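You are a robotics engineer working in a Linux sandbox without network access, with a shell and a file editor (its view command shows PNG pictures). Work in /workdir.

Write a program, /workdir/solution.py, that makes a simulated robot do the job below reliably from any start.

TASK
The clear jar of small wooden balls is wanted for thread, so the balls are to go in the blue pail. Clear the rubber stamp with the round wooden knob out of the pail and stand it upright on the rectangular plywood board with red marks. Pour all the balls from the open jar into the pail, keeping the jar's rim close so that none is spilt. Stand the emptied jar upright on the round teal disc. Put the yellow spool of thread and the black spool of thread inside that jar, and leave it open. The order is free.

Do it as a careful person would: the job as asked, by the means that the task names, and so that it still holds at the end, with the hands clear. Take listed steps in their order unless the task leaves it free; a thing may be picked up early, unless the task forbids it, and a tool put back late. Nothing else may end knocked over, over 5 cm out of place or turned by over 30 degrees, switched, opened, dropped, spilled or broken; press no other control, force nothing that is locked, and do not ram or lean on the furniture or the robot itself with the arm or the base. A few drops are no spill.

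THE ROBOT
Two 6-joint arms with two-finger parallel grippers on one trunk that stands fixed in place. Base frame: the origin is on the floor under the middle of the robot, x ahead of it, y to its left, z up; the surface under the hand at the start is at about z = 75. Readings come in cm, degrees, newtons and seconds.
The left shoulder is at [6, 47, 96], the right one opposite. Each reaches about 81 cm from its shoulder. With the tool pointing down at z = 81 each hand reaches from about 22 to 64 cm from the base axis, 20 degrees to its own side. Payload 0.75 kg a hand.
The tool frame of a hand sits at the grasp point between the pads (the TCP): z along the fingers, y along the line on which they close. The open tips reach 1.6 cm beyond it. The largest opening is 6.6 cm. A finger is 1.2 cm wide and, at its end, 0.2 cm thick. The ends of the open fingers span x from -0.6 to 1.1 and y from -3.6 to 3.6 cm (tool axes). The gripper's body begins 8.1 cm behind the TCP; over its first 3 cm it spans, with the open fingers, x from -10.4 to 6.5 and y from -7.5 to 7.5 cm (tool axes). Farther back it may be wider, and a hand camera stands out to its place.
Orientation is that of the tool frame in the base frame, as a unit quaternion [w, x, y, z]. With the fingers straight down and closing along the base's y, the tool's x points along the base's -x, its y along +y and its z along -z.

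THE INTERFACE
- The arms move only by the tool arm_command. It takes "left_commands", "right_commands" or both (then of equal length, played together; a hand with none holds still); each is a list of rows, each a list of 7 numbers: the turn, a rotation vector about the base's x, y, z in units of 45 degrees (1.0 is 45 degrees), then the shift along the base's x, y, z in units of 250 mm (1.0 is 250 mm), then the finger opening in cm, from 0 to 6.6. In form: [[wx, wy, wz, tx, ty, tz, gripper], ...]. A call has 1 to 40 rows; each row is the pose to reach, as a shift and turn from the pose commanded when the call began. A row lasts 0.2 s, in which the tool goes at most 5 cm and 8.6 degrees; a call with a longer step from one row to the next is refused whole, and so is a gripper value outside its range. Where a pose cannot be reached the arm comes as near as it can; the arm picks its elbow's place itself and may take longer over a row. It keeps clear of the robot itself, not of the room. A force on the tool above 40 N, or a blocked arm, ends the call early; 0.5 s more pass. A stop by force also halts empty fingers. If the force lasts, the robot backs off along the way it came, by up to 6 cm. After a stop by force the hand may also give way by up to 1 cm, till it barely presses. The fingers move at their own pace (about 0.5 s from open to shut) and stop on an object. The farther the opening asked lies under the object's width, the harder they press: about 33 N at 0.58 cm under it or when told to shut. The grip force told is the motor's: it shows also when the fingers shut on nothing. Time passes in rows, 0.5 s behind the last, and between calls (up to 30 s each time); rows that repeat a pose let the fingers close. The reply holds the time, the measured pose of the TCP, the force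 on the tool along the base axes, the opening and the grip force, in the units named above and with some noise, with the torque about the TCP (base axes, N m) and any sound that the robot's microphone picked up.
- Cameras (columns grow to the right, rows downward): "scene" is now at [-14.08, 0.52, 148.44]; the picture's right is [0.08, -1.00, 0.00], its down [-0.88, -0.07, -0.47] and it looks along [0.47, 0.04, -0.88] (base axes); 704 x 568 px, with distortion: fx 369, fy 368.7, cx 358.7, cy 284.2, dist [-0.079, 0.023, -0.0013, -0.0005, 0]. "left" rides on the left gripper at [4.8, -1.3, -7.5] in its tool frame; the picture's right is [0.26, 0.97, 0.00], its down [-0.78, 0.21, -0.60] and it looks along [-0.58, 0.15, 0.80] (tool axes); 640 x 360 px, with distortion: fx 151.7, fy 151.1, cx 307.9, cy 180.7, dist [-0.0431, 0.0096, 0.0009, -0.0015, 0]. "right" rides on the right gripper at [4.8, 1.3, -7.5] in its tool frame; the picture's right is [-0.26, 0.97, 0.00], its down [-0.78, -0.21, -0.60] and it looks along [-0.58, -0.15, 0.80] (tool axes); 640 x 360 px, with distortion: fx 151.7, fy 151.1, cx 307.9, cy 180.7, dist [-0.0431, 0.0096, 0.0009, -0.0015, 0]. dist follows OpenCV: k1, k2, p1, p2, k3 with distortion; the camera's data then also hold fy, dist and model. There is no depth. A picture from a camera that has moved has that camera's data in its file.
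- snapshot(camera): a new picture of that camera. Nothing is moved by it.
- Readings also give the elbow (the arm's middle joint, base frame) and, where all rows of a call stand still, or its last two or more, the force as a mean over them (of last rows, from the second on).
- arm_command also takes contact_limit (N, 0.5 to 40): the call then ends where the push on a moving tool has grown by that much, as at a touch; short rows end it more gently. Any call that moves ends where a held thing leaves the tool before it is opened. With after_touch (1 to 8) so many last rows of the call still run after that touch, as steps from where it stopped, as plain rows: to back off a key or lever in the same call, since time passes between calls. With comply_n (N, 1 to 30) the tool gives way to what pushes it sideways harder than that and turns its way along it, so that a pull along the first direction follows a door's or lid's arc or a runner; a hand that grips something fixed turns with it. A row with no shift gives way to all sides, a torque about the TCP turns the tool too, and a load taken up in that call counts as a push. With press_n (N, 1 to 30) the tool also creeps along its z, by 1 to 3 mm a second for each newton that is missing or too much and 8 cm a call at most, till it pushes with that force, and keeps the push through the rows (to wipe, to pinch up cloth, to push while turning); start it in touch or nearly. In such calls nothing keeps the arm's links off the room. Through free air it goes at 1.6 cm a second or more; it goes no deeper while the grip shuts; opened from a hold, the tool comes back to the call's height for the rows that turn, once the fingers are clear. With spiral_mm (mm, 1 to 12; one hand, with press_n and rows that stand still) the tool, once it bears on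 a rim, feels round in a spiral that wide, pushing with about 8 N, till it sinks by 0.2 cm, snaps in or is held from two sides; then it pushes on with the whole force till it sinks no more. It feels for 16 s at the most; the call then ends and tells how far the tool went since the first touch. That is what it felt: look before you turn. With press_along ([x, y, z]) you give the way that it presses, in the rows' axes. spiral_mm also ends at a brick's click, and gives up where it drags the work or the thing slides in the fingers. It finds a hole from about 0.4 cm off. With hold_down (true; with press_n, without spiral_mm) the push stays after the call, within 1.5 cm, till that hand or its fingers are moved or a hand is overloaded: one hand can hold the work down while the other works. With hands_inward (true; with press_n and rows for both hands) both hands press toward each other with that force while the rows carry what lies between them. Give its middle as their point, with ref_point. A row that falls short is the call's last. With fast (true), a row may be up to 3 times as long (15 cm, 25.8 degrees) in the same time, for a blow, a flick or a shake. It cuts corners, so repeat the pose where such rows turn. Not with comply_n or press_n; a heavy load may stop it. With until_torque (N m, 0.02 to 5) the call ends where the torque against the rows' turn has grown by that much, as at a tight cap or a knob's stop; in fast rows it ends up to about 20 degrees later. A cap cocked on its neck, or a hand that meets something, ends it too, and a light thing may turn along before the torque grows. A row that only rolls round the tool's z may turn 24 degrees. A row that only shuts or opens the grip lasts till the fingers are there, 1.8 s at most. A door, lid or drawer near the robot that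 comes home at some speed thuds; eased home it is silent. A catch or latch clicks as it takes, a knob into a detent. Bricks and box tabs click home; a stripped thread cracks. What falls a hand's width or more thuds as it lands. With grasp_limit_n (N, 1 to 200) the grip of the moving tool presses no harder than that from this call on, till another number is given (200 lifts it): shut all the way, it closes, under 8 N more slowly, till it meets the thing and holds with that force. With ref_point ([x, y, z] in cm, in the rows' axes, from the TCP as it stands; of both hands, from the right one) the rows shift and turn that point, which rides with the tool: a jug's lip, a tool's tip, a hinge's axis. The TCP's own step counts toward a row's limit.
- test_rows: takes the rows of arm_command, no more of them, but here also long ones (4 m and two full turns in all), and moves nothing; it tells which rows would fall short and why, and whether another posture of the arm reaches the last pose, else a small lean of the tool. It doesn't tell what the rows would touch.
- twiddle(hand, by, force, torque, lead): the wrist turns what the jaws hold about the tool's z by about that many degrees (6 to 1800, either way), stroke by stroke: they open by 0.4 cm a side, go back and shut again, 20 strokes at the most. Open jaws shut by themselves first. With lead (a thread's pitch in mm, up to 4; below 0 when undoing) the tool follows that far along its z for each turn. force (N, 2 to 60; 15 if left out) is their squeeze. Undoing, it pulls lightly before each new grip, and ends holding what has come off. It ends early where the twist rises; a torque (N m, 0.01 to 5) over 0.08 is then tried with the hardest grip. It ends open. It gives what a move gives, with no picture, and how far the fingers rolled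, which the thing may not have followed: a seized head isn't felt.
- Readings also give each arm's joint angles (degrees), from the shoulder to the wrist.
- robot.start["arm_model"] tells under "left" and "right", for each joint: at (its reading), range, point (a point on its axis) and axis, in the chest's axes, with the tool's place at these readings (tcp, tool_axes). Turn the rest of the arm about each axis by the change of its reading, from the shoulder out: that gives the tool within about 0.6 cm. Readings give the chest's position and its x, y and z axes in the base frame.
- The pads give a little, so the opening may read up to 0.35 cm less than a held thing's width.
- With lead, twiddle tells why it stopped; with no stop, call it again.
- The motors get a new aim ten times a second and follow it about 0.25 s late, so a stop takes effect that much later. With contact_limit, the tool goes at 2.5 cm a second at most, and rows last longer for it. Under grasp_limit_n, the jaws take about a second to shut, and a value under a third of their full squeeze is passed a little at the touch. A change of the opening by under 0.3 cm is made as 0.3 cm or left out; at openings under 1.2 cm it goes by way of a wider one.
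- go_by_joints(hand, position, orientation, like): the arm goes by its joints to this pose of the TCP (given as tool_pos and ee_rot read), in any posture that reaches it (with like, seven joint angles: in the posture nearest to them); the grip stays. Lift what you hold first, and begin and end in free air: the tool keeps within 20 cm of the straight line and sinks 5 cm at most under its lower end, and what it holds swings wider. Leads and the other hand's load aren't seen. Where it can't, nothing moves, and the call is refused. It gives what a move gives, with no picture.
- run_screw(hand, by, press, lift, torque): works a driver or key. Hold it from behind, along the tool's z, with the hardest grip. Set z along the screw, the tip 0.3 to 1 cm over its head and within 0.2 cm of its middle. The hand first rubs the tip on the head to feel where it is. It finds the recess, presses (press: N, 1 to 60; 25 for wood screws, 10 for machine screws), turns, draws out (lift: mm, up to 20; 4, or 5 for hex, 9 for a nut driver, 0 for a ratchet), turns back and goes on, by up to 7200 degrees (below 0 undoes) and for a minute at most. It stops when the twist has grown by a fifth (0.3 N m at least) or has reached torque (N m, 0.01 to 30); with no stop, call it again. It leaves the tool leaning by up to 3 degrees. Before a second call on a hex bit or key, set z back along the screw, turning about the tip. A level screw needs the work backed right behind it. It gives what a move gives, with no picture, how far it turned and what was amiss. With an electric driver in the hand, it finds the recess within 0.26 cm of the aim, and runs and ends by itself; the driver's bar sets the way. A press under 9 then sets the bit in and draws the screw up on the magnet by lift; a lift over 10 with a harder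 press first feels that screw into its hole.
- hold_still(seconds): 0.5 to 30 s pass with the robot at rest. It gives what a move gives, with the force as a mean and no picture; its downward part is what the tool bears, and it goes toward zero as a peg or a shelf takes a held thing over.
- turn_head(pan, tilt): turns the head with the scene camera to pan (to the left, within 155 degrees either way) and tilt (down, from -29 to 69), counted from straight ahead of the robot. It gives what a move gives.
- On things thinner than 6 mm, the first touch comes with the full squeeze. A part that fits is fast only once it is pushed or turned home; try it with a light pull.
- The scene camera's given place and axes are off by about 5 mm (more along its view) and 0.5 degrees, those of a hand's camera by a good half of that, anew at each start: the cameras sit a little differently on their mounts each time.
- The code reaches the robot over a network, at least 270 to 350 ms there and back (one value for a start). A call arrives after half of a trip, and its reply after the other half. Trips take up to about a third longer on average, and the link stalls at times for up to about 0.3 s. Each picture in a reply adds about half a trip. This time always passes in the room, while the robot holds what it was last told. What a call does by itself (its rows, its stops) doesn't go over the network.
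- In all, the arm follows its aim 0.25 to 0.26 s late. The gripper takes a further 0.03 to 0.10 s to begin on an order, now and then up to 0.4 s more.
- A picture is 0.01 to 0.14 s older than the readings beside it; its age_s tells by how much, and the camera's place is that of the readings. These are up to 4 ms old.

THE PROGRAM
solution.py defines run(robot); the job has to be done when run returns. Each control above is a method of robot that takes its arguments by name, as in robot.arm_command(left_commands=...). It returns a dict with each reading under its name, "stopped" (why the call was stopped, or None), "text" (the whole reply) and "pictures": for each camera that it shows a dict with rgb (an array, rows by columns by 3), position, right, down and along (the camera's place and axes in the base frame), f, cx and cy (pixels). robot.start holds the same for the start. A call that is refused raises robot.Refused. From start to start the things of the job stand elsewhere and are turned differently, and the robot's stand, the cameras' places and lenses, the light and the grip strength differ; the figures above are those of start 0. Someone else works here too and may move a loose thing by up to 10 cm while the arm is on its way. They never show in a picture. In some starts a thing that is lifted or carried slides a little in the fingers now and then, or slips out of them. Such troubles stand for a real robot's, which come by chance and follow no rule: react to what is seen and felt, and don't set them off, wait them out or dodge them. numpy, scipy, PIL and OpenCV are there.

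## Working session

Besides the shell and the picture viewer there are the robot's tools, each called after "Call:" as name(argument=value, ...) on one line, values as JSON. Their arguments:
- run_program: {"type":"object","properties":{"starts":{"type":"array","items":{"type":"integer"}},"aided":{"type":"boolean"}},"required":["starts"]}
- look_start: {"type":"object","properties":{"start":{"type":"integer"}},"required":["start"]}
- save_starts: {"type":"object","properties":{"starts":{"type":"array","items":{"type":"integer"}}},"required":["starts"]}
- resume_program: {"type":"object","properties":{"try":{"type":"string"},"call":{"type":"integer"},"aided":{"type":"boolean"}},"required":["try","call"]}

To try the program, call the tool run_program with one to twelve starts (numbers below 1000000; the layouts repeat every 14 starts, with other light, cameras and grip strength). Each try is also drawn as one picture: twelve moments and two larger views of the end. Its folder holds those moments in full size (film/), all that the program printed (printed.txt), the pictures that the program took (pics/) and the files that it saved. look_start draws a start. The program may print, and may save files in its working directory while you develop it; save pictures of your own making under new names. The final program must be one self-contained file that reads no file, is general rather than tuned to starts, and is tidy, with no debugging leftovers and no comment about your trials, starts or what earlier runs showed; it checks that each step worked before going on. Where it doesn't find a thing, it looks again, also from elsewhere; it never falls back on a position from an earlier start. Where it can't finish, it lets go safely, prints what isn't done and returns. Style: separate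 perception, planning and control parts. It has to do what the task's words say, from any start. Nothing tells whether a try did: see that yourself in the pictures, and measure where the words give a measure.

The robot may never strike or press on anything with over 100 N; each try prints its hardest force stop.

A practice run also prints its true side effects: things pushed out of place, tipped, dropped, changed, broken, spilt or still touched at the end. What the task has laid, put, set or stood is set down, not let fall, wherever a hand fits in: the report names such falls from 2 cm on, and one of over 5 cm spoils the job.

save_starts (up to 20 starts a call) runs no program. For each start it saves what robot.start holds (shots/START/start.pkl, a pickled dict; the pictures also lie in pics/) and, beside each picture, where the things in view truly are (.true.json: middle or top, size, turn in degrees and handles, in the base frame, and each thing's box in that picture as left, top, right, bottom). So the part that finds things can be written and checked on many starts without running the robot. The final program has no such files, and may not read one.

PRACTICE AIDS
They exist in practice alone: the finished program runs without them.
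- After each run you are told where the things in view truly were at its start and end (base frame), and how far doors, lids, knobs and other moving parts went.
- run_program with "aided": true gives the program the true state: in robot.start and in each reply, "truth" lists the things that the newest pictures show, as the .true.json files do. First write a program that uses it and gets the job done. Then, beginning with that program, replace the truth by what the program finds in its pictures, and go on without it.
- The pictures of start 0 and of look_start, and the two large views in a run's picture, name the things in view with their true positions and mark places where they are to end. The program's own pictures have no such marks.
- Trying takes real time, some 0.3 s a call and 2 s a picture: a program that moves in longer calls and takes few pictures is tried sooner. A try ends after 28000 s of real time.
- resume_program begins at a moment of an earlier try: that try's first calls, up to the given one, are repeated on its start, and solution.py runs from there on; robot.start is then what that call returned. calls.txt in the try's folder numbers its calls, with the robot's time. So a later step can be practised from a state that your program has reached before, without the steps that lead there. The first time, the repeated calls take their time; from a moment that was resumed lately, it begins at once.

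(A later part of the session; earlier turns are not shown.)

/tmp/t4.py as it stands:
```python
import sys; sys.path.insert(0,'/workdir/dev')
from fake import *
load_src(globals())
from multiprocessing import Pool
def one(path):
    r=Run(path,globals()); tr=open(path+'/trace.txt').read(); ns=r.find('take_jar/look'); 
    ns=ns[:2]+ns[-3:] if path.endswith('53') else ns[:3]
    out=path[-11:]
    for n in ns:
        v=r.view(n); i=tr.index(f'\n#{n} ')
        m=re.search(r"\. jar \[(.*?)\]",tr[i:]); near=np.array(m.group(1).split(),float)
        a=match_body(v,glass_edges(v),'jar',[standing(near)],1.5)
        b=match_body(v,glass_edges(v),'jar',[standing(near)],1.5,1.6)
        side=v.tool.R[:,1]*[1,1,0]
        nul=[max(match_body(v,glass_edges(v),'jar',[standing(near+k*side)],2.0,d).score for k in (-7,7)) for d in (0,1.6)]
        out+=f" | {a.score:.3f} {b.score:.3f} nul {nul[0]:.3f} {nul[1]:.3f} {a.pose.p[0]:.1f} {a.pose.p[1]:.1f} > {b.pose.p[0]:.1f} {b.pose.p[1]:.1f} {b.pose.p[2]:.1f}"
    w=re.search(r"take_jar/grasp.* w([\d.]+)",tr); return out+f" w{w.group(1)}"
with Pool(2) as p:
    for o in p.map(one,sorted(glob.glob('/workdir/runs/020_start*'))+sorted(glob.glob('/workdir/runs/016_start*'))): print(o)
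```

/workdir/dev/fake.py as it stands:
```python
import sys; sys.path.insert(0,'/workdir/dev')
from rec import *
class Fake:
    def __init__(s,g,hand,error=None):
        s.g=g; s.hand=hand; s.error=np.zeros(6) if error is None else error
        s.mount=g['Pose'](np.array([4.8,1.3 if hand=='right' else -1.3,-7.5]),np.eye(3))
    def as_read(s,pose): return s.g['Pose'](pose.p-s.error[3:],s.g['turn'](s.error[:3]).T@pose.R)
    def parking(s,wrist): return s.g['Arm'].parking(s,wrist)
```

```bash
cd /workdir && sed -i 's/return out+f" w{w.group(1)}"/return out+f" w{w and w.group(1)}"/' /tmp/t4.py && python3 /tmp/t4.py
```

```text
020_start45 | 0.152 0.152 nul 0.034 0.051 47.3 -28.1 > 47.3 -28.1 75.0 | 0.168 0.170 nul 0.067 0.077 47.2 -28.2 > 47.4 -27.9 74.8 | 0.167 0.167 nul 0.062 0.062 47.3 -28.1 > 47.3 -28.1 75.0 w5.34
020_start47 | 0.169 0.169 nul 0.036 0.055 56.0 -21.7 > 56.0 -21.7 75.0 | 0.156 0.179 nul 0.036 0.068 55.8 -21.6 > 55.5 -21.6 75.2 | 0.158 0.158 nul 0.038 0.067 56.2 -21.9 > 56.2 -21.9 75.0 w5.26
020_start48 | 0.159 0.162 nul 0.053 0.057 49.4 -22.1 > 49.3 -22.4 75.2 | 0.167 0.182 nul 0.048 0.058 49.1 -22.2 > 49.0 -22.4 75.2 | 0.144 0.144 nul 0.059 0.074 49.0 -22.2 > 49.0 -22.2 75.0 w5.3
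020_start49 | 0.154 0.154 nul 0.051 0.057 51.0 -33.8 > 51.0 -33.8 75.0 | 0.161 0.170 nul 0.030 0.037 50.8 -33.9 > 50.4 -33.9 75.2 | 0.161 0.161 nul 0.036 0.072 50.8 -33.9 > 50.8 -33.9 75.0 w5.29
020_start50 | 0.134 0.170 nul 0.049 0.057 49.0 -28.5 > 49.7 -28.2 74.6 | 0.132 0.167 nul 0.046 0.056 49.2 -28.4 > 49.3 -28.4 74.8 | 0.131 0.165 nul 0.052 0.080 49.3 -28.5 > 49.5 -28.5 74.8 w5.4
020_start51 | 0.145 0.145 nul 0.045 0.052 53.1 -23.3 > 53.1 -23.3 75.0 | 0.146 0.189 nul 0.069 0.089 53.0 -23.5 > 53.1 -23.2 74.8 | 0.147 0.172 nul 0.056 0.136 52.9 -23.6 > 53.2 -23.3 74.8 w5.5
020_start52 | 0.151 0.151 nul 0.035 0.039 49.6 -33.0 > 49.6 -33.0 75.0 | 0.155 0.164 nul 0.045 0.066 49.4 -33.1 > 49.2 -33.2 75.2 | 0.159 0.159 nul 0.059 0.072 49.5 -33.2 > 49.5 -33.2 75.0 w5.3
020_start53 | 0.093 0.093 nul 0.052 0.061 50.7 -19.9 > 50.7 -19.9 75.0 | 0.093 0.098 nul 0.056 0.057 50.8 -19.6 > 50.9 -17.4 74.4 | 0.105 0.111 nul 0.061 0.067 50.3 -19.6 > 50.3 -19.6 74.8 | 0.125 0.125 nul 0.065 0.072 51.3 -17.9 > 51.3 -17.9 75.0 | 0.104 0.114 nul 0.078 0.078 51.5 -18.2 > 50.6 -19.2 75.4 w5.04
020_start54 | 0.157 0.164 nul 0.048 0.050 49.8 -35.0 > 50.1 -35.0 74.6 | 0.167 0.182 nul 0.050 0.052 50.0 -35.0 > 49.7 -35.0 75.2 | 0.163 0.163 nul 0.059 0.067 49.7 -35.1 > 49.7 -35.1 75.0 w5.31
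020_start55 | 0.162 0.164 nul 0.038 0.058 46.0 -39.6 > 45.9 -39.6 75.2 | 0.146 0.157 nul 0.041 0.066 45.8 -39.4 > 45.6 -39.4 75.2 | 0.152 0.152 nul 0.038 0.063 45.4 -39.3 > 45.4 -39.3 75.0 w5.36
020_start56 | 0.157 0.167 nul 0.043 0.043 45.8 -37.9 > 46.0 -37.7 74.8 | 0.143 0.159 nul 0.053 0.058 45.8 -38.0 > 46.1 -37.7 74.8 | 0.159 0.169 nul 0.050 0.050 45.8 -37.8 > 46.0 -37.8 74.8 w5.4
020_start57 | 0.141 0.141 nul 0.067 0.076 54.6 -20.4 > 54.6 -20.4 75.0 | 0.146 0.179 nul 0.108 0.118 54.6 -20.4 > 54.7 -20.2 74.8 | 0.154 0.160 nul 0.109 0.133 54.7 -20.3 > 54.9 -20.0 74.8 w5.34
016_start34 | 0.172 0.172 nul 0.048 0.056 49.2 -22.1 > 49.2 -22.1 75.0 | 0.176 0.177 nul 0.043 0.054 49.2 -21.8 > 49.1 -22.0 75.2 | 0.142 0.157 nul 0.056 0.056 49.1 -22.0 > 49.0 -22.1 75.2 w5.24
016_start35 wNone
016_start36 | 0.153 0.168 nul 0.056 0.056 48.8 -29.8 > 49.0 -29.7 74.8 | 0.135 0.167 nul 0.042 0.057 48.6 -29.9 > 48.8 -29.7 74.8 | 0.132 0.132 nul 0.043 0.094 49.0 -29.8 > 49.0 -29.8 75.0 w5.39
016_start37 | 0.154 0.160 nul 0.051 0.056 53.2 -23.3 > 53.4 -22.8 74.8 | 0.178 0.187 nul 0.083 0.083 53.2 -23.1 > 53.4 -22.9 74.8 | 0.178 0.178 nul 0.067 0.119 53.3 -23.1 > 53.3 -23.1 75.0 w5.33
016_start38 | 0.159 0.159 nul 0.053 0.053 50.4 -33.1 > 50.4 -33.1 75.0 | 0.165 0.171 nul 0.048 0.066 50.6 -33.2 > 50.3 -33.3 75.2 | 0.162 0.162 nul 0.048 0.070 50.2 -33.2 > 50.2 -33.2 75.0 w5.37
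016_start39 | 0.142 0.155 nul 0.038 0.056 50.8 -19.0 > 50.8 -19.2 75.4 | 0.118 0.133 nul 0.051 0.062 51.1 -18.9 > 51.1 -19.1 75.2 | 0.107 0.107 nul 0.068 0.077 51.0 -19.1 > 51.0 -19.1 75.0 w5.33
016_start40 | 0.132 0.160 nul 0.050 0.060 48.4 -35.1 > 49.2 -35.0 74.6 | 0.153 0.178 nul 0.041 0.046 49.0 -35.0 > 49.2 -35.0 74.8 | 0.169 0.169 nul 0.045 0.071 49.0 -35.1 > 49.0 -35.1 75.0 w5.34
016_start41 | 0.153 0.153 nul 0.042 0.042 46.0 -39.0 > 46.0 -39.0 75.0 | 0.159 0.173 nul 0.046 0.059 46.5 -38.8 > 46.3 -38.8 75.2 | 0.159 0.159 nul 0.036 0.073 46.2 -38.9 > 46.2 -38.9 75.0 w5.39
016_start42 | 0.165 0.168 nul 0.048 0.056 45.9 -36.5 > 46.2 -36.4 74.8 | 0.146 0.159 nul 0.059 0.063 45.7 -36.8 > 46.0 -36.7 74.8 | 0.154 0.163 nul 0.047 0.060 45.8 -37.0 > 45.9 -36.7 74.8 w5.43
016_start43 | 0.112 0.120 nul 0.065 0.068 54.7 -21.3 > 54.9 -21.1 74.8 | 0.113 0.118 nul 0.065 0.112 54.4 -21.1 > 54.6 -20.8 74.8 | 0.107 0.119 nul 0.066 0.138 54.6 -20.9 > 54.8 -20.5 74.8 w5.71
016_start44 | 0.178 0.178 nul 0.084 0.084 49.8 -34.3 > 49.8 -34.3 75.0 | 0.180 0.182 nul 0.062 0.080 50.1 -34.2 > 49.8 -34.3 75.2 | 0.159 0.172 nul 0.074 0.077 50.0 -34.1 > 49.4 -34.2 75.2 w5.25
016_start46 | 0.135 0.154 nul 0.051 0.062 49.7 -16.3 > 49.8 -16.6 75.4 | 0.131 0.146 nul 0.077 0.080 49.6 -16.7 > 49.7 -16.8 75.2 | 0.134 0.134 nul 0.115 0.115 49.6 -16.9 > 49.6 -16.9 75.0 w5.3
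```

```bash
cd /workdir && wc -l src/*.py && cat dev/build.sh && cat src/a_common.py
```

```text
  182 src/a_common.py
  533 src/b_perception.py
  310 src/c_planning.py
  252 src/d_control.py
  433 src/e_job.py
 1710 total
#!/bin/bash
cd /workdir
if [ "$1" = final ]; then cat src/[a-e]_*.py > solution.py; else cat src/[a-e]_*.py dev/tail.py $1 > solution.py; fi
python3 -m py_compile solution.py && wc -l solution.py
"""Empty the jar of wooden balls into the pail and keep the two thread spools in it.

Lengths are in cm and angles in degrees unless noted. Places are given in the frame in which
the head camera sees the table; each hand finds its own pose in that frame from its camera.
"""
from collections import Counter, namedtuple
from itertools import chain

import cv2
import numpy as np
from scipy.ndimage import gaussian_filter1d
from scipy.optimize import least_squares
from scipy.spatial.transform import Rotation

# Sizes of the things.
TABLE = 75.0
PAIL_RADIUS, PAIL_FOOT_RADIUS, PAIL_HEIGHT, PAIL_FLOOR = 9.55, 7.7, 17.0, 0.4
STAMP_BLOCK, STAMP_HEIGHT, KNOB_RADIUS, KNOB_HEIGHT = 1.85, 7.8, 1.55, 6.2
BOARD_LENGTH, BOARD_WIDTH, BOARD_HEIGHT = 16.0, 8.0, 0.6
DISC_RADIUS, DISC_HEIGHT = 4.5, 0.5
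JAR_RADIUS, JAR_SHOULDER, JAR_HEIGHT, NECK_RADIUS, MOUTH_RADIUS = 2.88, 6.3, 8.0, 2.5, 2.28
SPOOL_RADIUS, SPOOL_HEIGHT, THREAD_RADIUS = 1.4, 4.3, 1.25
RIM = TABLE + PAIL_HEIGHT
SPOOLS = ("yellow", "black")

# The gripper, in tool axes.
OPEN = 6.6
TIP = 1.6
PAD_X = 0.3

UP = np.array([0.0, 0.0, 1.0])


class Setback(Exception):
    """A step did not go as planned; it can be tried again after a new look."""


def label(name):
    return f"{name} spool" if name in SPOOLS else name


# ======================================================================================
# Geometry
# ======================================================================================

class Pose(namedtuple("Pose", "p R")):
    """A frame: origin p, and axes as the columns of R."""

    def to_world(self, points):
        return np.asarray(points, float) @ self.R.T + self.p

    def to_local(self, points):
        return (np.asarray(points, float) - self.p) @ self.R

    def carry(self, other):
        return Pose(self.to_world(other.p), self.R @ other.R)

    def inverse(self):
        return Pose(-self.p @ self.R, self.R.T)

    def shifted(self, shift):
        return Pose(self.p + shift, self.R)

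    def blend(self, other, share):
        return Pose(self.p + share * (other.p - self.p),
                    turn(share * turn_of(other.R @ self.R.T)) @ self.R)


def turn(vector):
    """Rotation matrix of a rotation vector in radians."""
    return cv2.Rodrigues(np.asarray(vector, float))[0]


def turn_of(matrix):
    return Rotation.from_matrix(matrix).as_rotvec()


def unit(vector):
    return vector / np.maximum(np.linalg.norm(vector, axis=-1, keepdims=True), 1e-9)


def square_to(direction):
    """Two unit vectors at right angles to a direction and to each other."""
    first = unit(np.cross(direction, [0.8, 0.6, 0.1]))
    return np.array([first, np.cross(direction, first)])


def at_height(place, z):
    return np.array([place[0], place[1], z])


def flat_distance(a, b):
    return float(np.hypot(a[0] - b[0], a[1] - b[1]))


def spaced(places, distance):
    """The places in their order, without those that are close to an earlier one."""
    earlier = []
    for place in places:
        if all(flat_distance(place, other) > distance for other in earlier):
            earlier.append(place)
            yield place


def ring(radius, z=0.0, count=12, span=(0, 360)):
    angles = np.radians(span[0] + (span[1] - span[0]) * (np.arange(count) + 0.5) / count)
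    return np.column_stack([radius * np.cos(angles), radius * np.sin(angles), np.full(count, z)])


def lattice(*axes):
    return np.stack(np.meshgrid(*axes, indexing="ij"), -1).reshape(-1, len(axes))


def lathe(*profile):
    """Points on a round body whose profile is given as pairs of radius and height."""
    return np.vstack([ring(radius, z, 32) for radius, z in profile])


def finger_points(opening, length=9.5, step=1.0):
    """Edges of the two wedge-shaped fingers, in tool axes."""
    points = []
    for back in np.arange(0.0, length + 1e-6, step):
        half = 0.55 + 0.28 * min(back, 7.0)
        for out in (0.05 * back, 0.1 + 0.39 * min(back, 6.6)):
            points += [(PAD_X + a * half, b * (opening / 2 + out), TIP - back)
                       for a in (-1, 0, 1) for b in (-1, 1)]
    return np.array(points)


# A thing in its own frame, which has z up from its foot: the radius and height of the space it takes,
# and its convex parts.
Body = namedtuple("Body", "radius height parts")
BODIES = {
    "stamp": Body(3.5, STAMP_HEIGHT, [
        np.vstack([lattice([-1.55, 1.55], [-2.85, 2.85], [0.45, STAMP_BLOCK]),
                   lattice([-1.35, 1.35], [-3.05, 3.05], [0.45, STAMP_BLOCK]),
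                   lattice([-1.4, 1.4], [-2.85, 2.85], [0.0])]),
        lathe((0.75, 3.7), (1.3, 5.2), *[(KNOB_RADIUS * np.cos(a), KNOB_HEIGHT + KNOB_RADIUS * np.sin(a))
                                         for a in np.radians(np.arange(-20, 91, 10))])]),
    "jar": Body(JAR_RADIUS, JAR_HEIGHT,
                [lathe((JAR_RADIUS, 0.0), (JAR_RADIUS, JAR_SHOULDER), (NECK_RADIUS, JAR_HEIGHT))]),
    **dict.fromkeys(SPOOLS, Body(SPOOL_RADIUS, SPOOL_HEIGHT, [
        lathe((radius, low), (radius, high)) for radius, low, high in
        ((SPOOL_RADIUS, 0.0, 0.35), (THREAD_RADIUS, 0.65, 3.65), (SPOOL_RADIUS, 3.95, SPOOL_HEIGHT))]))}

# How a thing can come to rest, as the tilt of its axis and its roll about that axis.
RESTS = [UPRIGHT, ON_SIDE, ON_END] = [(0, 0), (90, 0), (109, 90)]
LEANING = [(40, 0), (52, 0), (64, 0), (76, 0), (60, 90), (80, 90)]


def standing(foot, heading=0.0):
    return Pose(np.asarray(foot, float), turn(np.radians(heading) * UP))


def resting(name, place, heading, rest):
    """The frame of a thing that has tipped toward the heading and has its middle over the place."""
    tilt, roll = np.radians(rest)
    thing = Pose(np.zeros(3), turn(np.radians(heading) * UP) @ turn([0, tilt, 0]) @ turn(roll * UP))
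    return thing.shifted(place - place_of(name, thing))


def place_of(name, thing):
    """The point of a thing's support that lies under its middle."""
    body = BODIES[name]
    return at_height(thing.to_world(body.height / 2 * UP), thing.to_world(np.vstack(body.parts))[:, 2].min())


def rest_of(thing):
    return round(np.degrees(np.arccos(min(thing.R[2, 2], 1)))), 90 * int(abs(thing.R[2, 1]) > 0.5)


def is_upright(thing):
    return thing.R[2, 2] > 0.9


def direction_of(vector):
    return np.degrees(np.arctan2(vector[1], vector[0]))


def heading_of(pose):
    """The direction of a tool that closes sideways."""
    return direction_of(np.cross(pose.R[:, 1], UP))
```

```bash
cd /workdir && cat src/b_perception.py
```

```text
# ======================================================================================
# Perception
# ======================================================================================

# A colour is (brightness, red over green, green over blue) in logs, relative to the table top.
Colour = namedtuple("Colour", "mean spread")
BARE = Colour((0.0, 0.0, 0.0), (0.25, 0.07, 0.07))
TEAL = Colour((0.2, -0.42, -0.19), (0.6, 0.12, 0.12))
WHITE = Colour((0.55, -0.13, -0.16), (0.3, 0.12, 0.12))
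PLYWOOD = Colour((0.2, 0.04, 0.11), (0.4, 0.1, 0.12))
RED = Colour((-0.14, 0.42, 0.08), (0.5, 0.17, 0.18))
BALLS = Colour((-0.6, 0.02, 0.12), (0.45, 0.1, 0.14))
THREADS = {"yellow": Colour((-0.4, 0.02, 0.95), (0.6, 0.15, 0.45)),
           "black": Colour((-1.5, -0.09, -0.24), (0.55, 0.2, 0.25))}

# Weights of red, green and blue that make an outline stand out.
BRIGHTNESS = np.array([1, 1, 1]) / 3
BLUENESS = np.array([-1.0, 0.4, 0.6])
YELLOWNESS = np.array([0.5, 0.5, -0.6])
WHITENESS = np.array([0.0, 0.0, 1.0])

WORK_ZONE = ((22.0, 66.0), (-52.0, 52.0))
SPARE_ZONE = ((28.0, 56.0), (-46.0, 46.0))
MAP_ZONE = ((22.0, 88.0), (-60.0, 54.0))

Circle = namedtuple("Circle", "centre scale support")
Match = namedtuple("Match", "score pose")


class View:
    """One picture with its camera model."""

    def __init__(self, picture):
        self.rgb = picture["rgb"].astype(np.float32)
        left, _, right = np.linalg.svd(
            np.column_stack([picture["right"], picture["down"], picture["along"]]))
        self.pose = Pose(np.array(picture["position"], float), left @ right)
        self.matrix = np.array([[picture["f"], 0, picture["cx"]],
                                [0, picture.get("fy", picture["f"]), picture["cy"]], [0, 0, 1.0]])
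        self.distortion = np.array(picture.get("dist", np.zeros(5)), float)
        self.hidden = np.zeros(self.rgb.shape[:2], np.uint8)
        self.table = None

    def project(self, points, pose=None):
        local = (pose or self.pose).to_local(points)
        depth = np.maximum(local[..., 2], 1e-3)
        x, y = np.clip(local[..., 0] / depth, -4, 4), np.clip(local[..., 1] / depth, -4, 4)
        k1, k2, p1, p2, k3 = self.distortion
        r2 = np.minimum(x * x + y * y, 8.0)
        gain = 1 + r2 * (k1 + r2 * (k2 + r2 * k3))
        u = x * gain + 2 * p1 * x * y + p2 * (r2 + 2 * x * x)
        v = y * gain + 2 * p2 * x * y + p1 * (r2 + 2 * y * y)
        pixels = np.stack([u, v], -1) * self.matrix.diagonal()[:2] + self.matrix[:2, 2]
        return np.where(local[..., 2:] > 0.1, pixels, -1e4)

    def rays(self, pixels):
        """Unit sight lines in the camera's own axes."""
        flat = cv2.undistortPointsIter(np.asarray(pixels, float).reshape(-1, 1, 2), self.matrix,
                                       self.distortion, None, None, (3, 20, 1e-6)).reshape(-1, 2)
        return unit(np.column_stack([flat, np.ones(len(flat))])).reshape(*pixels.shape[:-1], 3)

    def sample(self, image, points):
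        """Values of a one-channel image at points in space; NaN where the picture has none."""
        pixels = self.project(points).astype(np.float32)
        count = pixels.size // 2
        padded = np.resize(pixels, (-(-count // 1024), 1024, 2))
        image = np.where(self.hidden, np.nan, image).astype(np.float32)
        values = cv2.remap(image, padded, None, cv2.INTER_LINEAR, borderValue=np.nan)
        return values.ravel()[:count].reshape(pixels.shape[:-1])

    def hide(self, points):
        """Ignore the part of the picture that a convex body covers."""
        hull = cv2.convexHull(np.round(self.project(points)).astype(np.int32))
        cv2.fillConvexPoly(self.hidden, hull, 1)
        cv2.polylines(self.hidden, [hull], True, 1, 5)

    def channel(self, weights):
        return (self.rgb / self.table) @ weights

    def tint(self):
        logs = np.log((self.rgb + 8) / (self.table + 8))
        return np.dstack([logs.mean(2), logs[..., 0] - logs[..., 1], logs[..., 1] - logs[..., 2]])

    def likeness(self, colour):
        return np.exp(-0.5 * (((self.tint() - colour.mean) / colour.spread) ** 2).sum(2))


def table_colour(view):
    """Colour of the bare table top in this camera, the reference for all other colours."""
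    points = lattice(np.arange(32, 58, 0.7), np.arange(-45, 45, 0.7), [TABLE])
    seen = np.column_stack([view.sample(view.rgb[..., k], points) for k in range(3)])
    seen = seen[np.isfinite(seen).all(1)]
    seen = seen[(seen[:, 0] > seen[:, 2]) & (seen.sum(1) > 150)]
    if len(seen) < 100:
        raise Setback("the table is not in view")
    return np.median(seen, axis=0)


def seen_mean(values, least=0.4):
    """Mean over the last axis of what is in view; NaN if too little of it is."""
    seen = np.isfinite(values)
    count = seen.sum(-1)
    total = np.where(seen, values, 0).sum(-1) / np.maximum(count, 1)
    return np.where(count >= least * values.shape[-1], total, np.nan)


def around(place, reach):
    return (place[0] - reach, place[0] + reach), (place[1] - reach, place[1] + reach)


class Spots:
    """Candidate places on a level, each with axes (toward the camera, sideways, up)."""

    def __init__(self, view, zone, step, z):
        self.view = view
        self.places = lattice(np.arange(*zone[0], step), np.arange(*zone[1], step), [z])
        toward = unit((view.pose.p - self.places) * [1, 1, 0] + 1e-6 * np.array([1, 0, 0]))
        self.axes = np.stack([toward, np.cross(UP, toward), np.broadcast_to(UP, toward.shape)], 1)

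    def sample(self, image, pattern):
        return self.view.sample(image, self.places[:, None] + np.asarray(pattern) @ self.axes)

    def mean(self, image, pattern):
        return seen_mean(self.sample(image, pattern))

    def best(self, score, least):
        score = np.nan_to_num(score, nan=-1.0)
        index = score.argmax()
        self.view.score = score[index]
        return self.places[index] if score[index] >= least else None


def edge_offsets(view, image, points, normals, reach):
    """How far along each normal the image falls most steeply, and by how much."""
    steps = np.linspace(-reach, reach, 41)
    profile = view.sample(image, points[:, None] + steps[:, None] * normals[:, None])
    pixel = np.linalg.norm(points - view.pose.p, axis=1).mean() / view.matrix[0, 0]
    width = max(0.7 * pixel / (steps[1] - steps[0]), 0.7)
    fall = np.nan_to_num(-gaussian_filter1d(profile, width, axis=1, order=1))
    peak = np.clip(fall.argmax(1), 1, len(steps) - 2)
    before, top, after = (fall[np.arange(len(peak)), peak + k] for k in (-1, 0, 1))
    fine = np.clip(0.5 * (after - before) / np.maximum(2 * top - before - after, 1e-9), -1, 1)
    is_peak = (top >= before) & (top >= after) & (before != 0) & (after != 0)
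    return steps[peak] + fine * (steps[1] - steps[0]), np.where(is_peak, 3.5 * width * top, 0.0)


def fit_circle(view, image, centre, radius, reach, contrast, slack=0.1):
    """Fit the outline of a level circle that is brighter than its surroundings in the image."""
    spokes = ring(1.0, count=72)
    design = spokes + UP
    pixel = np.linalg.norm(centre - view.pose.p) / view.matrix[0, 0]
    size = radius
    for narrowing in (1.0, 0.7, 0.5):
        offsets, strength = edge_offsets(view, image, centre + size * spokes, spokes,
                                         max(narrowing * reach, 3 * pixel))
        strong = strength > contrast
        fix = np.zeros(3)
        for tolerance in np.geomspace(max(reach, pixel), 0.6 * pixel, 6):
            weight = strong / (1 + ((offsets - design @ fix) / tolerance) ** 2)
            hold = pixel / (slack * radius)
            fix = np.linalg.lstsq(np.vstack([design * weight[:, None], np.diag([0.1, 0.1, hold])]),
                                  np.r_[offsets * weight, 0, 0, hold * (radius - size)], rcond=None)[0]
        centre, size = centre + fix * [1, 1, 0], size + fix[2]
    support = np.mean(strong & (np.abs(offsets - design @ fix) < pixel))
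    return Circle(centre, size / radius, support)


def ranged(view, circle):
    """Centre of a fitted circle of known size, with its distance taken from how large it looks."""
    return view.pose.p + (circle.centre - view.pose.p) / circle.scale


def pail_blue(view):
    return np.clip((-0.15 - view.tint()[..., 1]) / 0.2, 0, 1)


def find_pail(view, zone=WORK_ZONE):
    blue = pail_blue(view)
    spots = Spots(view, zone, 0.7, RIM)
    inside = np.vstack([ring(0.88 * PAIL_RADIUS, count=20), ring(0.6 * PAIL_RADIUS)])
    outside = ring(1.12 * PAIL_RADIUS, count=24, span=(70, 290))
    place = spots.best(spots.mean(blue, inside) - spots.mean(blue, outside), 0.6)
    if place is None:
        return None
    rim = fit_circle(view, view.channel(BLUENESS), place, PAIL_RADIUS, 1.6, 0.15, slack=0.005)
    return at_height(rim.centre, TABLE) if rim.support > 0.25 else None


def find_rim(view, near, reach):
    """Centre of the pail's rim from close above, where its size tells how far away it is."""
    blue = pail_blue(view)
    centres = at_height(near, RIM) + lattice(*[np.arange(-reach, reach, 0.4)] * 2, np.arange(-3, 3.1, 0.4))
    inside, outside = (view.sample(blue, centres[:, None] + ring(PAIL_RADIUS + k, count=36))
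                       for k in (-0.4, 0.4))
    score = np.nan_to_num(inside - outside).mean(1)
    view.score = score.max()
    if score.max() < 0.3:
        return None
    return ranged(view, fit_circle(view, blue, centres[score.argmax()], PAIL_RADIUS, 0.6, 0.3))


def find_disc(view, zone=WORK_ZONE):
    teal = view.likeness(TEAL)
    spots = Spots(view, zone, 0.5, TABLE + DISC_HEIGHT)
    inside = ring(DISC_RADIUS - 0.6, count=20)
    outside = ring(DISC_RADIUS + 0.8, count=20)
    place = spots.best(spots.mean(teal, inside) - spots.mean(teal, outside), 0.45)
    if place is None:
        return None
    edge = fit_circle(view, view.channel(BLUENESS), place, DISC_RADIUS, 0.9, 0.15, slack=0.02)
    return edge.centre if edge.support > 0.4 else None


def range_disc(view, near):
    """Middle of the disc from close above, where its size tells how far away it is."""
    edge = fit_circle(view, view.channel(BLUENESS), near, DISC_RADIUS, 1.2, 0.15)
    return ranged(view, edge) if edge.support > 0.5 else None


def find_board(view, zone=WORK_ZONE):
    """Middle of the plywood board, found by its red marks."""
    red = view.likeness(RED)
    spots = Spots(view, zone, 0.6, TABLE + BOARD_HEIGHT)
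    marks = spots.mean(red, np.vstack([ring(0.7, count=5), ring(1.4, count=9), ring(2.1)]))
    wood = spots.mean(view.likeness(PLYWOOD), ring(3.4, count=16))
    place = spots.best(np.sqrt(np.minimum(marks, 0.4) * wood), 0.42)
    return None if place is None else fit_board(view, place)


def fit_board(view, place):
    """Middle of the board that lies near this place, by its four edges."""
    yellow = view.channel(YELLOWNESS)
    ends = lattice([-BOARD_LENGTH / 2, BOARD_LENGTH / 2], np.linspace(-3, 3, 7), [0])
    sides = lattice(np.linspace(-7, 7, 12), [-BOARD_WIDTH / 2, BOARD_WIDTH / 2], [0])
    border = np.vstack([ends, sides])
    outward = np.sign(np.vstack([ends * [1, 0, 0], sides * [0, 1, 0]]))
    yaw = 0.0
    for reach, step, yaws, margin in ((5.0, 0.5, np.arange(0, 180, 6), 0.7),
                                      (0.6, 0.15, np.arange(-4, 5), 0.3)):
        places = place + lattice(*[np.arange(-reach, reach + 1e-6, step)] * 2, [0])
        turns = np.array([turn(np.radians(yaw + extra) * UP).T for extra in yaws])
        inner, outer = (view.sample(yellow, places[:, None, None] + (border + k * outward) @ turns)
                        for k in (-margin, margin))
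        contrast = np.nan_to_num(np.clip(inner - outer, -0.2, 0.2)).mean(-1)
        index = np.unravel_index(contrast.argmax(), contrast.shape)
        place, yaw = places[index[0]], yaw + yaws[index[1]]
    view.score = contrast.max()
    return place if contrast.max() > 0.05 else None


def find_spool(view, name, zone=WORK_ZONE):
    """Foot of the standing spool with thread of this colour."""
    white, thread = view.likeness(WHITE), view.likeness(THREADS[name])
    spots = Spots(view, zone, 0.3, TABLE)
    top = spots.mean(white, ring(0.9, SPOOL_HEIGHT, 8))
    body = spots.mean(thread, np.vstack([ring(THREAD_RADIUS, z, 3, (-45, 45)) for z in (0.9, 1.8, 2.7)]))
    beside = spots.mean(thread, lattice([0, 1], [-2.0, 2.0], [1.8]))
    place = spots.best(np.sqrt(top * np.maximum(body - beside, 0)), 0.5)
    if place is None:
        return None
    flange = fit_flange(view, place + SPOOL_HEIGHT * UP, slack=0.01)
    return at_height(flange.centre, TABLE) if flange.support > 0.3 else place


def fit_flange(view, centre, slack=0.1):
    return fit_circle(view, view.channel(WHITENESS), centre, SPOOL_RADIUS, 0.7, 0.2, slack=slack)


def find_flange(view, near, reach):
    """The white top of a standing spool, seen from above."""
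    white = view.likeness(WHITE)
    spots = Spots(view, around(near, reach), 0.15, near[2])
    dull = spots.mean(white, ring(0.1, count=3)) + spots.mean(white, ring(1.8, count=16))
    place = spots.best(spots.mean(white, ring(0.9)) - dull / 2, 0.25)
    if place is None:
        return None
    flange = fit_flange(view, place)
    return flange if flange.support > 0.55 else None


def find_full_jar(view, zone=WORK_ZONE):
    """Foot of the jar, by the mottled heap of balls in it and then by its outline."""
    brightness = view.tint()[..., 0]
    spots = Spots(view, zone, 0.4, TABLE)
    heap = np.vstack([ring(2.3, z, 7, (-65, 65)) for z in (1.0, 1.8, 2.6)] + [ring(1.2, 3.0, 7)])
    beside = np.vstack([ring(3.7, 0.0, 7, (-80, 80)), lattice([0], [-3.6, 3.6], [1.5, 3.0])])
    shade = spots.sample(brightness, heap)
    grain = seen_mean(np.abs(shade - spots.sample(brightness, heap + [0.2, 0.4, 0.0])))
    darker = seen_mean(np.clip(spots.sample(brightness, beside) - seen_mean(shade)[:, None], 0, 0.6))
    colour = spots.mean(view.likeness(BALLS), heap)
    place = spots.best(colour * darker / 0.6 * np.minimum(grain / 0.1, 1), 0.47)
    foot = None if place is None else find_clear_jar(view, place, 2.0)
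    return place if foot is None else foot


def outlines_of(view, parts):
    """For each convex part of a body, the points of its outline that this camera sees, and their normals."""
    sight = unit(np.vstack(parts).mean(0) - view.pose.p)
    plane, nearer, outlines = square_to(sight), [], []
    for part in sorted(parts, key=lambda part: part.mean(0) @ sight):
        rays = part - view.pose.p
        depth = rays @ sight
        flat = (rays @ plane.T / depth[:, None]).astype(np.float32)
        corners = cv2.convexHull(flat, returnPoints=False).ravel()
        loop = np.r_[corners, corners[0]]
        length = np.r_[0, np.cumsum(np.linalg.norm(np.diff(flat[loop], axis=0), axis=1))]
        marks = np.arange(0, length[-1], 0.35 / depth.mean())
        columns = np.column_stack([flat, part / depth[:, None], 1 / depth])[loop].T
        even = np.column_stack([np.interp(marks, length, column) for column in columns])
        along = unit(np.roll(even[:, :2], -1, 0) - np.roll(even[:, :2], 1, 0))
        shown = [all(cv2.pointPolygonTest(hull, tuple(row[:2]), False) < 0 for hull in nearer) for row in even]
        if any(shown):
            outlines.append((even[shown, 2:5] / even[shown, 5:], along[shown] @ [[0, -1], [1, 0]] @ plane))
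        nearer.append(flat[corners])
    return outlines


def any_edges(view):
    """A judge of shifted outlines: how well edges of any colour run along them; unseen parts count as chance."""
    down, right = np.gradient(cv2.GaussianBlur(view.tint() * [1, 3, 3], (0, 0), 1.0), axis=(0, 1))
    size = np.sqrt((right ** 2 + down ** 2).sum(2)) + 1e-9
    field = ((right + 1j * down) ** 2).sum(2) / size / (size + 0.02)

    def judge(points, normals, shifts):
        along = view.project(points + 0.05 * np.cross(normals, unit(points - view.pose.p))) - view.project(points)
        wanted, places = (unit(along) @ [1j, -1]) ** 2, shifts[:, None] + points
        fit = view.sample(field.real, places) * wanted.real + view.sample(field.imag, places) * wanted.imag
        return np.nan_to_num(fit, nan=0.3).mean(-1)
    return judge


def glass_edges(view):
    """A judge of shifted outlines: how much darker it is just inside them, as behind glass."""
    brightness = cv2.GaussianBlur(view.tint()[..., 0], (0, 0), 0.5)

    def judge(points, normals, shifts):
        inner, outer = (view.sample(brightness, shifts[:, None] + points + k * normals) for k in (-0.15, 0.15))
        return seen_mean(np.clip(outer - inner, -0.1, 0.2), 0.5)
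    return judge


def match_body(view, judge, name, poses, reach, depth=0.0):
    """The pose whose outline fits best, shifted within reach on its level and within depth off it."""
    def best(poses, span, rises):
        matches = []
        for pose in poses:
            outlines = outlines_of(view, [pose.to_world(part) for part in BODIES[name].parts])
            sight = outlines[0][0].mean(0) - view.pose.p
            shifts = lattice(span, span, rises) @ np.array([[1, 0, 0], [0, 1, 0], sight / sight[2]])
            fits = [np.fmax(judge(points, normals, shifts), 0) for points, normals in outlines]
            scores = np.prod(fits, axis=0) ** (1 / len(fits))
            matches.append(Match(scores.max(), pose.shifted(shifts[scores.argmax()])))
        return max(matches, key=lambda match: match.score)

    rough = best(poses, np.arange(-reach, reach, 0.25), [0]).pose
    middle = place_of(name, rough)
    spun = [standing(middle, angle).carry(rough.shifted(-middle))
            for angle in (range(-6, 7, 3) if len(poses) > 1 else [0])]
    match = best(spun, np.arange(-0.49, 0.5, 0.07), np.arange(-depth, depth + 0.01, 0.2))
    view.score = match.score
    return match


def find_clear_jar(view, near, reach):
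    """Foot of the standing jar, by its outline."""
    match = match_body(view, glass_edges(view), "jar", [standing(near)], reach)
    return match.pose.p if match.score > 0.095 else None


def find_body(view, name, near, reach, rests):
    """Frame of the stamp or a spool that rests in one of these ways; its size tells how far away it is."""
    judge, matches = any_edges(view), []
    for rest in rests:
        upright_span, tipped_span = (180, 360) if name == "stamp" else (1, 180)
        poses = [resting(name, near, heading, rest)
                 for heading in range(0, upright_span if rest == UPRIGHT else tipped_span, 12)]
        match = match_body(view, judge, name, poses, reach, 1.4)
        matches.append(match._replace(score=match.score - 0.03 * (rest not in RESTS)))
    match = max(matches, key=lambda match: match.score)
    view.score, view.scores = match.score, [round(float(m.score), 2) for m in matches]
    return match.pose if match.score > (0.46 if name == "stamp" else 0.55) else None


def find_threads(view, name, zone=WORK_ZONE):
    """Places of small patches of this thread's colour with something pale at them, the likeliest first."""
    thread, white = view.likeness(THREADS[name]), view.likeness(WHITE)
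    spots = Spots(view, zone, 0.3, TABLE + SPOOL_RADIUS)
    patch = spots.mean(thread, ring(0.8, count=8)) - 2 * spots.mean(thread, ring(3.2, count=16))
    pale = np.nan_to_num([spots.sample(white, ring(radius, count=16)) for radius in (1.9, 2.2, 2.5)]).max((0, 2))
    score, places = np.nan_to_num(patch * np.minimum(0.5 + pale, 1)), []
    while len(places) < 3 and score.max() > 0.25:
        places.append(at_height(spots.places[score.argmax()], TABLE))
        score[np.linalg.norm(spots.places - places[-1], axis=1) < 4] = 0
    return places


def find_free_places(view):
    """Places with nothing but bare table around them."""
    spots = Spots(view, SPARE_ZONE, 2.0, TABLE)
    bare = spots.sample(view.likeness(BARE), np.vstack([ring(radius, count=20) for radius in (1, 2.5, 4, 5.5)]))
    return spots.places[(np.nan_to_num(bare) > 0.1).mean(1) > 0.95]


def area_within(view, mask, points):
    """Area in square cm that a mask covers inside the outline of some points, at their distance."""
    hull = cv2.convexHull(view.project(points).astype(np.int32))
    region = cv2.fillConvexPoly(np.zeros_like(view.hidden), hull, 1)
    solid = cv2.morphologyEx(mask * region * (1 - view.hidden), cv2.MORPH_OPEN, np.ones((3, 3)))
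    return solid.sum() * (np.linalg.norm(points.mean(0) - view.pose.p) / view.matrix[0, 0]) ** 2


def thread_area(view, foot, name):
    """How much thread of this colour shows inside the standing jar."""
    inside = foot + np.vstack([ring(MOUTH_RADIUS, z) for z in (0.5, JAR_HEIGHT)])
    return area_within(view, view.likeness(THREADS[name]) > 0.3, inside)


def ball_area(view, jar):
    """How much wood shows at the shoulder of the upturned jar, seen against the pail."""
    tint = cv2.GaussianBlur(view.tint(), (0, 0), 1.0)
    wooden = (tint[..., 0] > -0.9) & (tint[..., 1] > -0.15) & (tint[..., 2] > -0.12)
    return area_within(view, wooden, jar.to_world(np.vstack([ring(2.3, z) for z in (4.4, 6.6)])))


def find_camera_mount(view, tool):
    """How far the hand camera sits from its stated place, in tool axes, by the open fingertips."""
    points, normals, tangents = [], [], []
    for side in (-1, 1):
        near, far = np.array([0.84, side * 3.32, TIP]), np.array([-0.15, side * 3.32, TIP])
        edges = ((far, near - far, (0, 0, 1), np.linspace(0.25, 0.75, 5)),
                 (far, np.array([-0.27, side * 0.05, -1]), (-1, 0, 0.25), np.linspace(0.3, 2, 8)),
                 (near + [0, side * 0.15, 0], np.array([0.22, side * 0.39, -1]), (1, 0, 0.25),
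                  np.linspace(0.3, 2, 8)))
        for start, direction, normal, shares in edges:
            points += [start + share * direction for share in shares]
            normals += [normal] * len(shares)
            tangents += [direction] * len(shares)
    points, normals = tool.to_world(points), unit(np.array(normals)) @ tool.R.T
    along = unit(view.project(points + 0.01 * np.array(tangents) @ tool.R.T) - view.project(points))
    across = np.column_stack([-along[:, 1], along[:, 0]])
    dark = -view.rgb.mean(2)
    shift = np.zeros(3)
    for reach, image, scale in ((1.2, np.maximum(dark, -70), 2.0), (0.8, np.maximum(dark, -70), 1.0),
                                (0.4, dark, 0.5), (0.3, dark, 0.5)):
        offsets, _ = edge_offsets(view, image, points - shift, normals, reach)
        found = view.project(points - shift + offsets[:, None] * normals)
        fit = least_squares(lambda s: np.r_[((view.project(points - s) - found) * across).sum(1), s],
                            shift, loss="cauchy", f_scale=scale)
        shift = fit.x
    return shift @ tool.R, np.mean(np.abs(fit.fun[:-3]) < 0.7)


def match_table(view, survey, sights, pose, search, least):
    """Points of the table top in the head camera's picture, and the pixels that show them here."""
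    def features(rgb):
        logs = np.log(rgb + 12)
        grey = logs.mean(2)
        return np.dstack([grey, 1.2 * (logs[..., 0] - logs[..., 2]), 2.5 * (logs[..., 1] - grey)])

    half = 8
    rays = sights @ pose.R.T
    points = pose.p + rays * ((TABLE + 0.2 - pose.p[2]) / np.minimum(rays[..., 2:], -1e-3))
    valid = rays[..., 2] < -0.2
    for axis, (low, high) in enumerate(MAP_ZONE):
        valid &= (points[..., axis] > low) & (points[..., axis] < high)
    expected = cv2.remap(features(survey.rgb), survey.project(points).astype(np.float32), None,
                         cv2.INTER_LINEAR)
    expected = cv2.GaussianBlur(expected, (0, 0), 0.7)
    actual = cv2.GaussianBlur(features(view.rgb), (0, 0), 0.8)
    valid = cv2.erode(valid.astype(np.uint8), np.ones((2 * half + 3,) * 2), borderValue=0)
    corners = sum(cv2.cornerMinEigenVal(np.ascontiguousarray(expected[..., k]), 7) for k in range(3))
    corners *= valid * (1 - view.hidden)
    rows, columns = np.nonzero((corners == cv2.dilate(corners, np.ones((7, 7))))
                               & (corners > 0.002 * corners.max()))
    places, pixels = [], []
    for index in np.argsort(-corners[rows, columns])[:400]:
        v, u = rows[index], columns[index]
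        top, left = max(0, v - half - search), max(0, u - half - search)
        score = cv2.matchTemplate(actual[top:v + half + search + 1, left:u + half + search + 1],
                                  expected[v - half:v + half + 1, u - half:u + half + 1],
                                  cv2.TM_CCOEFF_NORMED)
        _, peak, _, (a, b) = cv2.minMaxLoc(score)
        if peak > least and 0 < a < score.shape[1] - 1 and 0 < b < score.shape[0] - 1:
            before = np.array([score[b, a - 1], score[b - 1, a]])
            after = np.array([score[b, a + 1], score[b + 1, a]])
            fine = 0.5 * (after - before) / (2 * peak - before - after + 1e-9)
            places.append(points[v, u])
            pixels.append(np.array([left + a + half, top + b + half]) + fine)
    return np.array(places), np.array(pixels)


def commonest_turn(seen, wanted):
    """The small rotation that brings the most sight lines onto their targets."""
    best, most = np.eye(3), 0.0
    for pair in np.random.default_rng(0).integers(len(seen), size=(200, 2)):
        left, _, right = np.linalg.svd(wanted[pair].T @ seen[pair])
        guess = left @ np.diag([1, 1, np.linalg.det(left @ right)]) @ right
        count = np.exp(-(np.linalg.norm(seen @ guess.T - wanted, axis=1) / 0.02) ** 2).sum()
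        if count > most and np.trace(guess) > 2.97:
            best, most = guess, count
    return best


def locate_hand(view, survey, camera_pose, error, spread):
    """The hand's pose error (turn in radians, shift) that lines its picture up with the survey.

    camera_pose maps an error to the camera's pose; error and spread are the prior.
    """
    height, width = view.hidden.shape
    sights = view.rays(lattice(np.arange(height), np.arange(width))[:, ::-1]).reshape(height, width, 3)
    estimate = error.copy()
    for search, least, scales in ((24, 0.7, (3, 3, 2, 2)), (5, 0.8, (1.5, 1.5, 1, 1)),
                                  (3, 0.8, (1.2, 0.8, 0.8, 0.8))):
        pose = camera_pose(estimate)
        places, pixels = match_table(view, survey, sights, pose, search, least)
        if len(places) < 12:
            return None
        if search > 5:
            rough = commonest_turn(view.rays(pixels) @ pose.R.T, unit(places - pose.p))
            estimate[:3] += turn_of(rough)
            estimate[3:] += pose.p - camera_pose(estimate).p

        def misfit(guess):
            return view.project(places, camera_pose(guess)) - pixels

        for scale in scales:
            weight = 1 / (1 + (misfit(estimate) ** 2).sum(1, keepdims=True) / scale ** 2)
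            estimate = least_squares(lambda e: np.r_[(misfit(e) * weight).ravel(), (e - error) / spread],
                                     estimate, method="lm").x
    view.matches = (np.linalg.norm(misfit(estimate), axis=1) < 1.2).sum()
    return estimate if view.matches >= 12 else None
```

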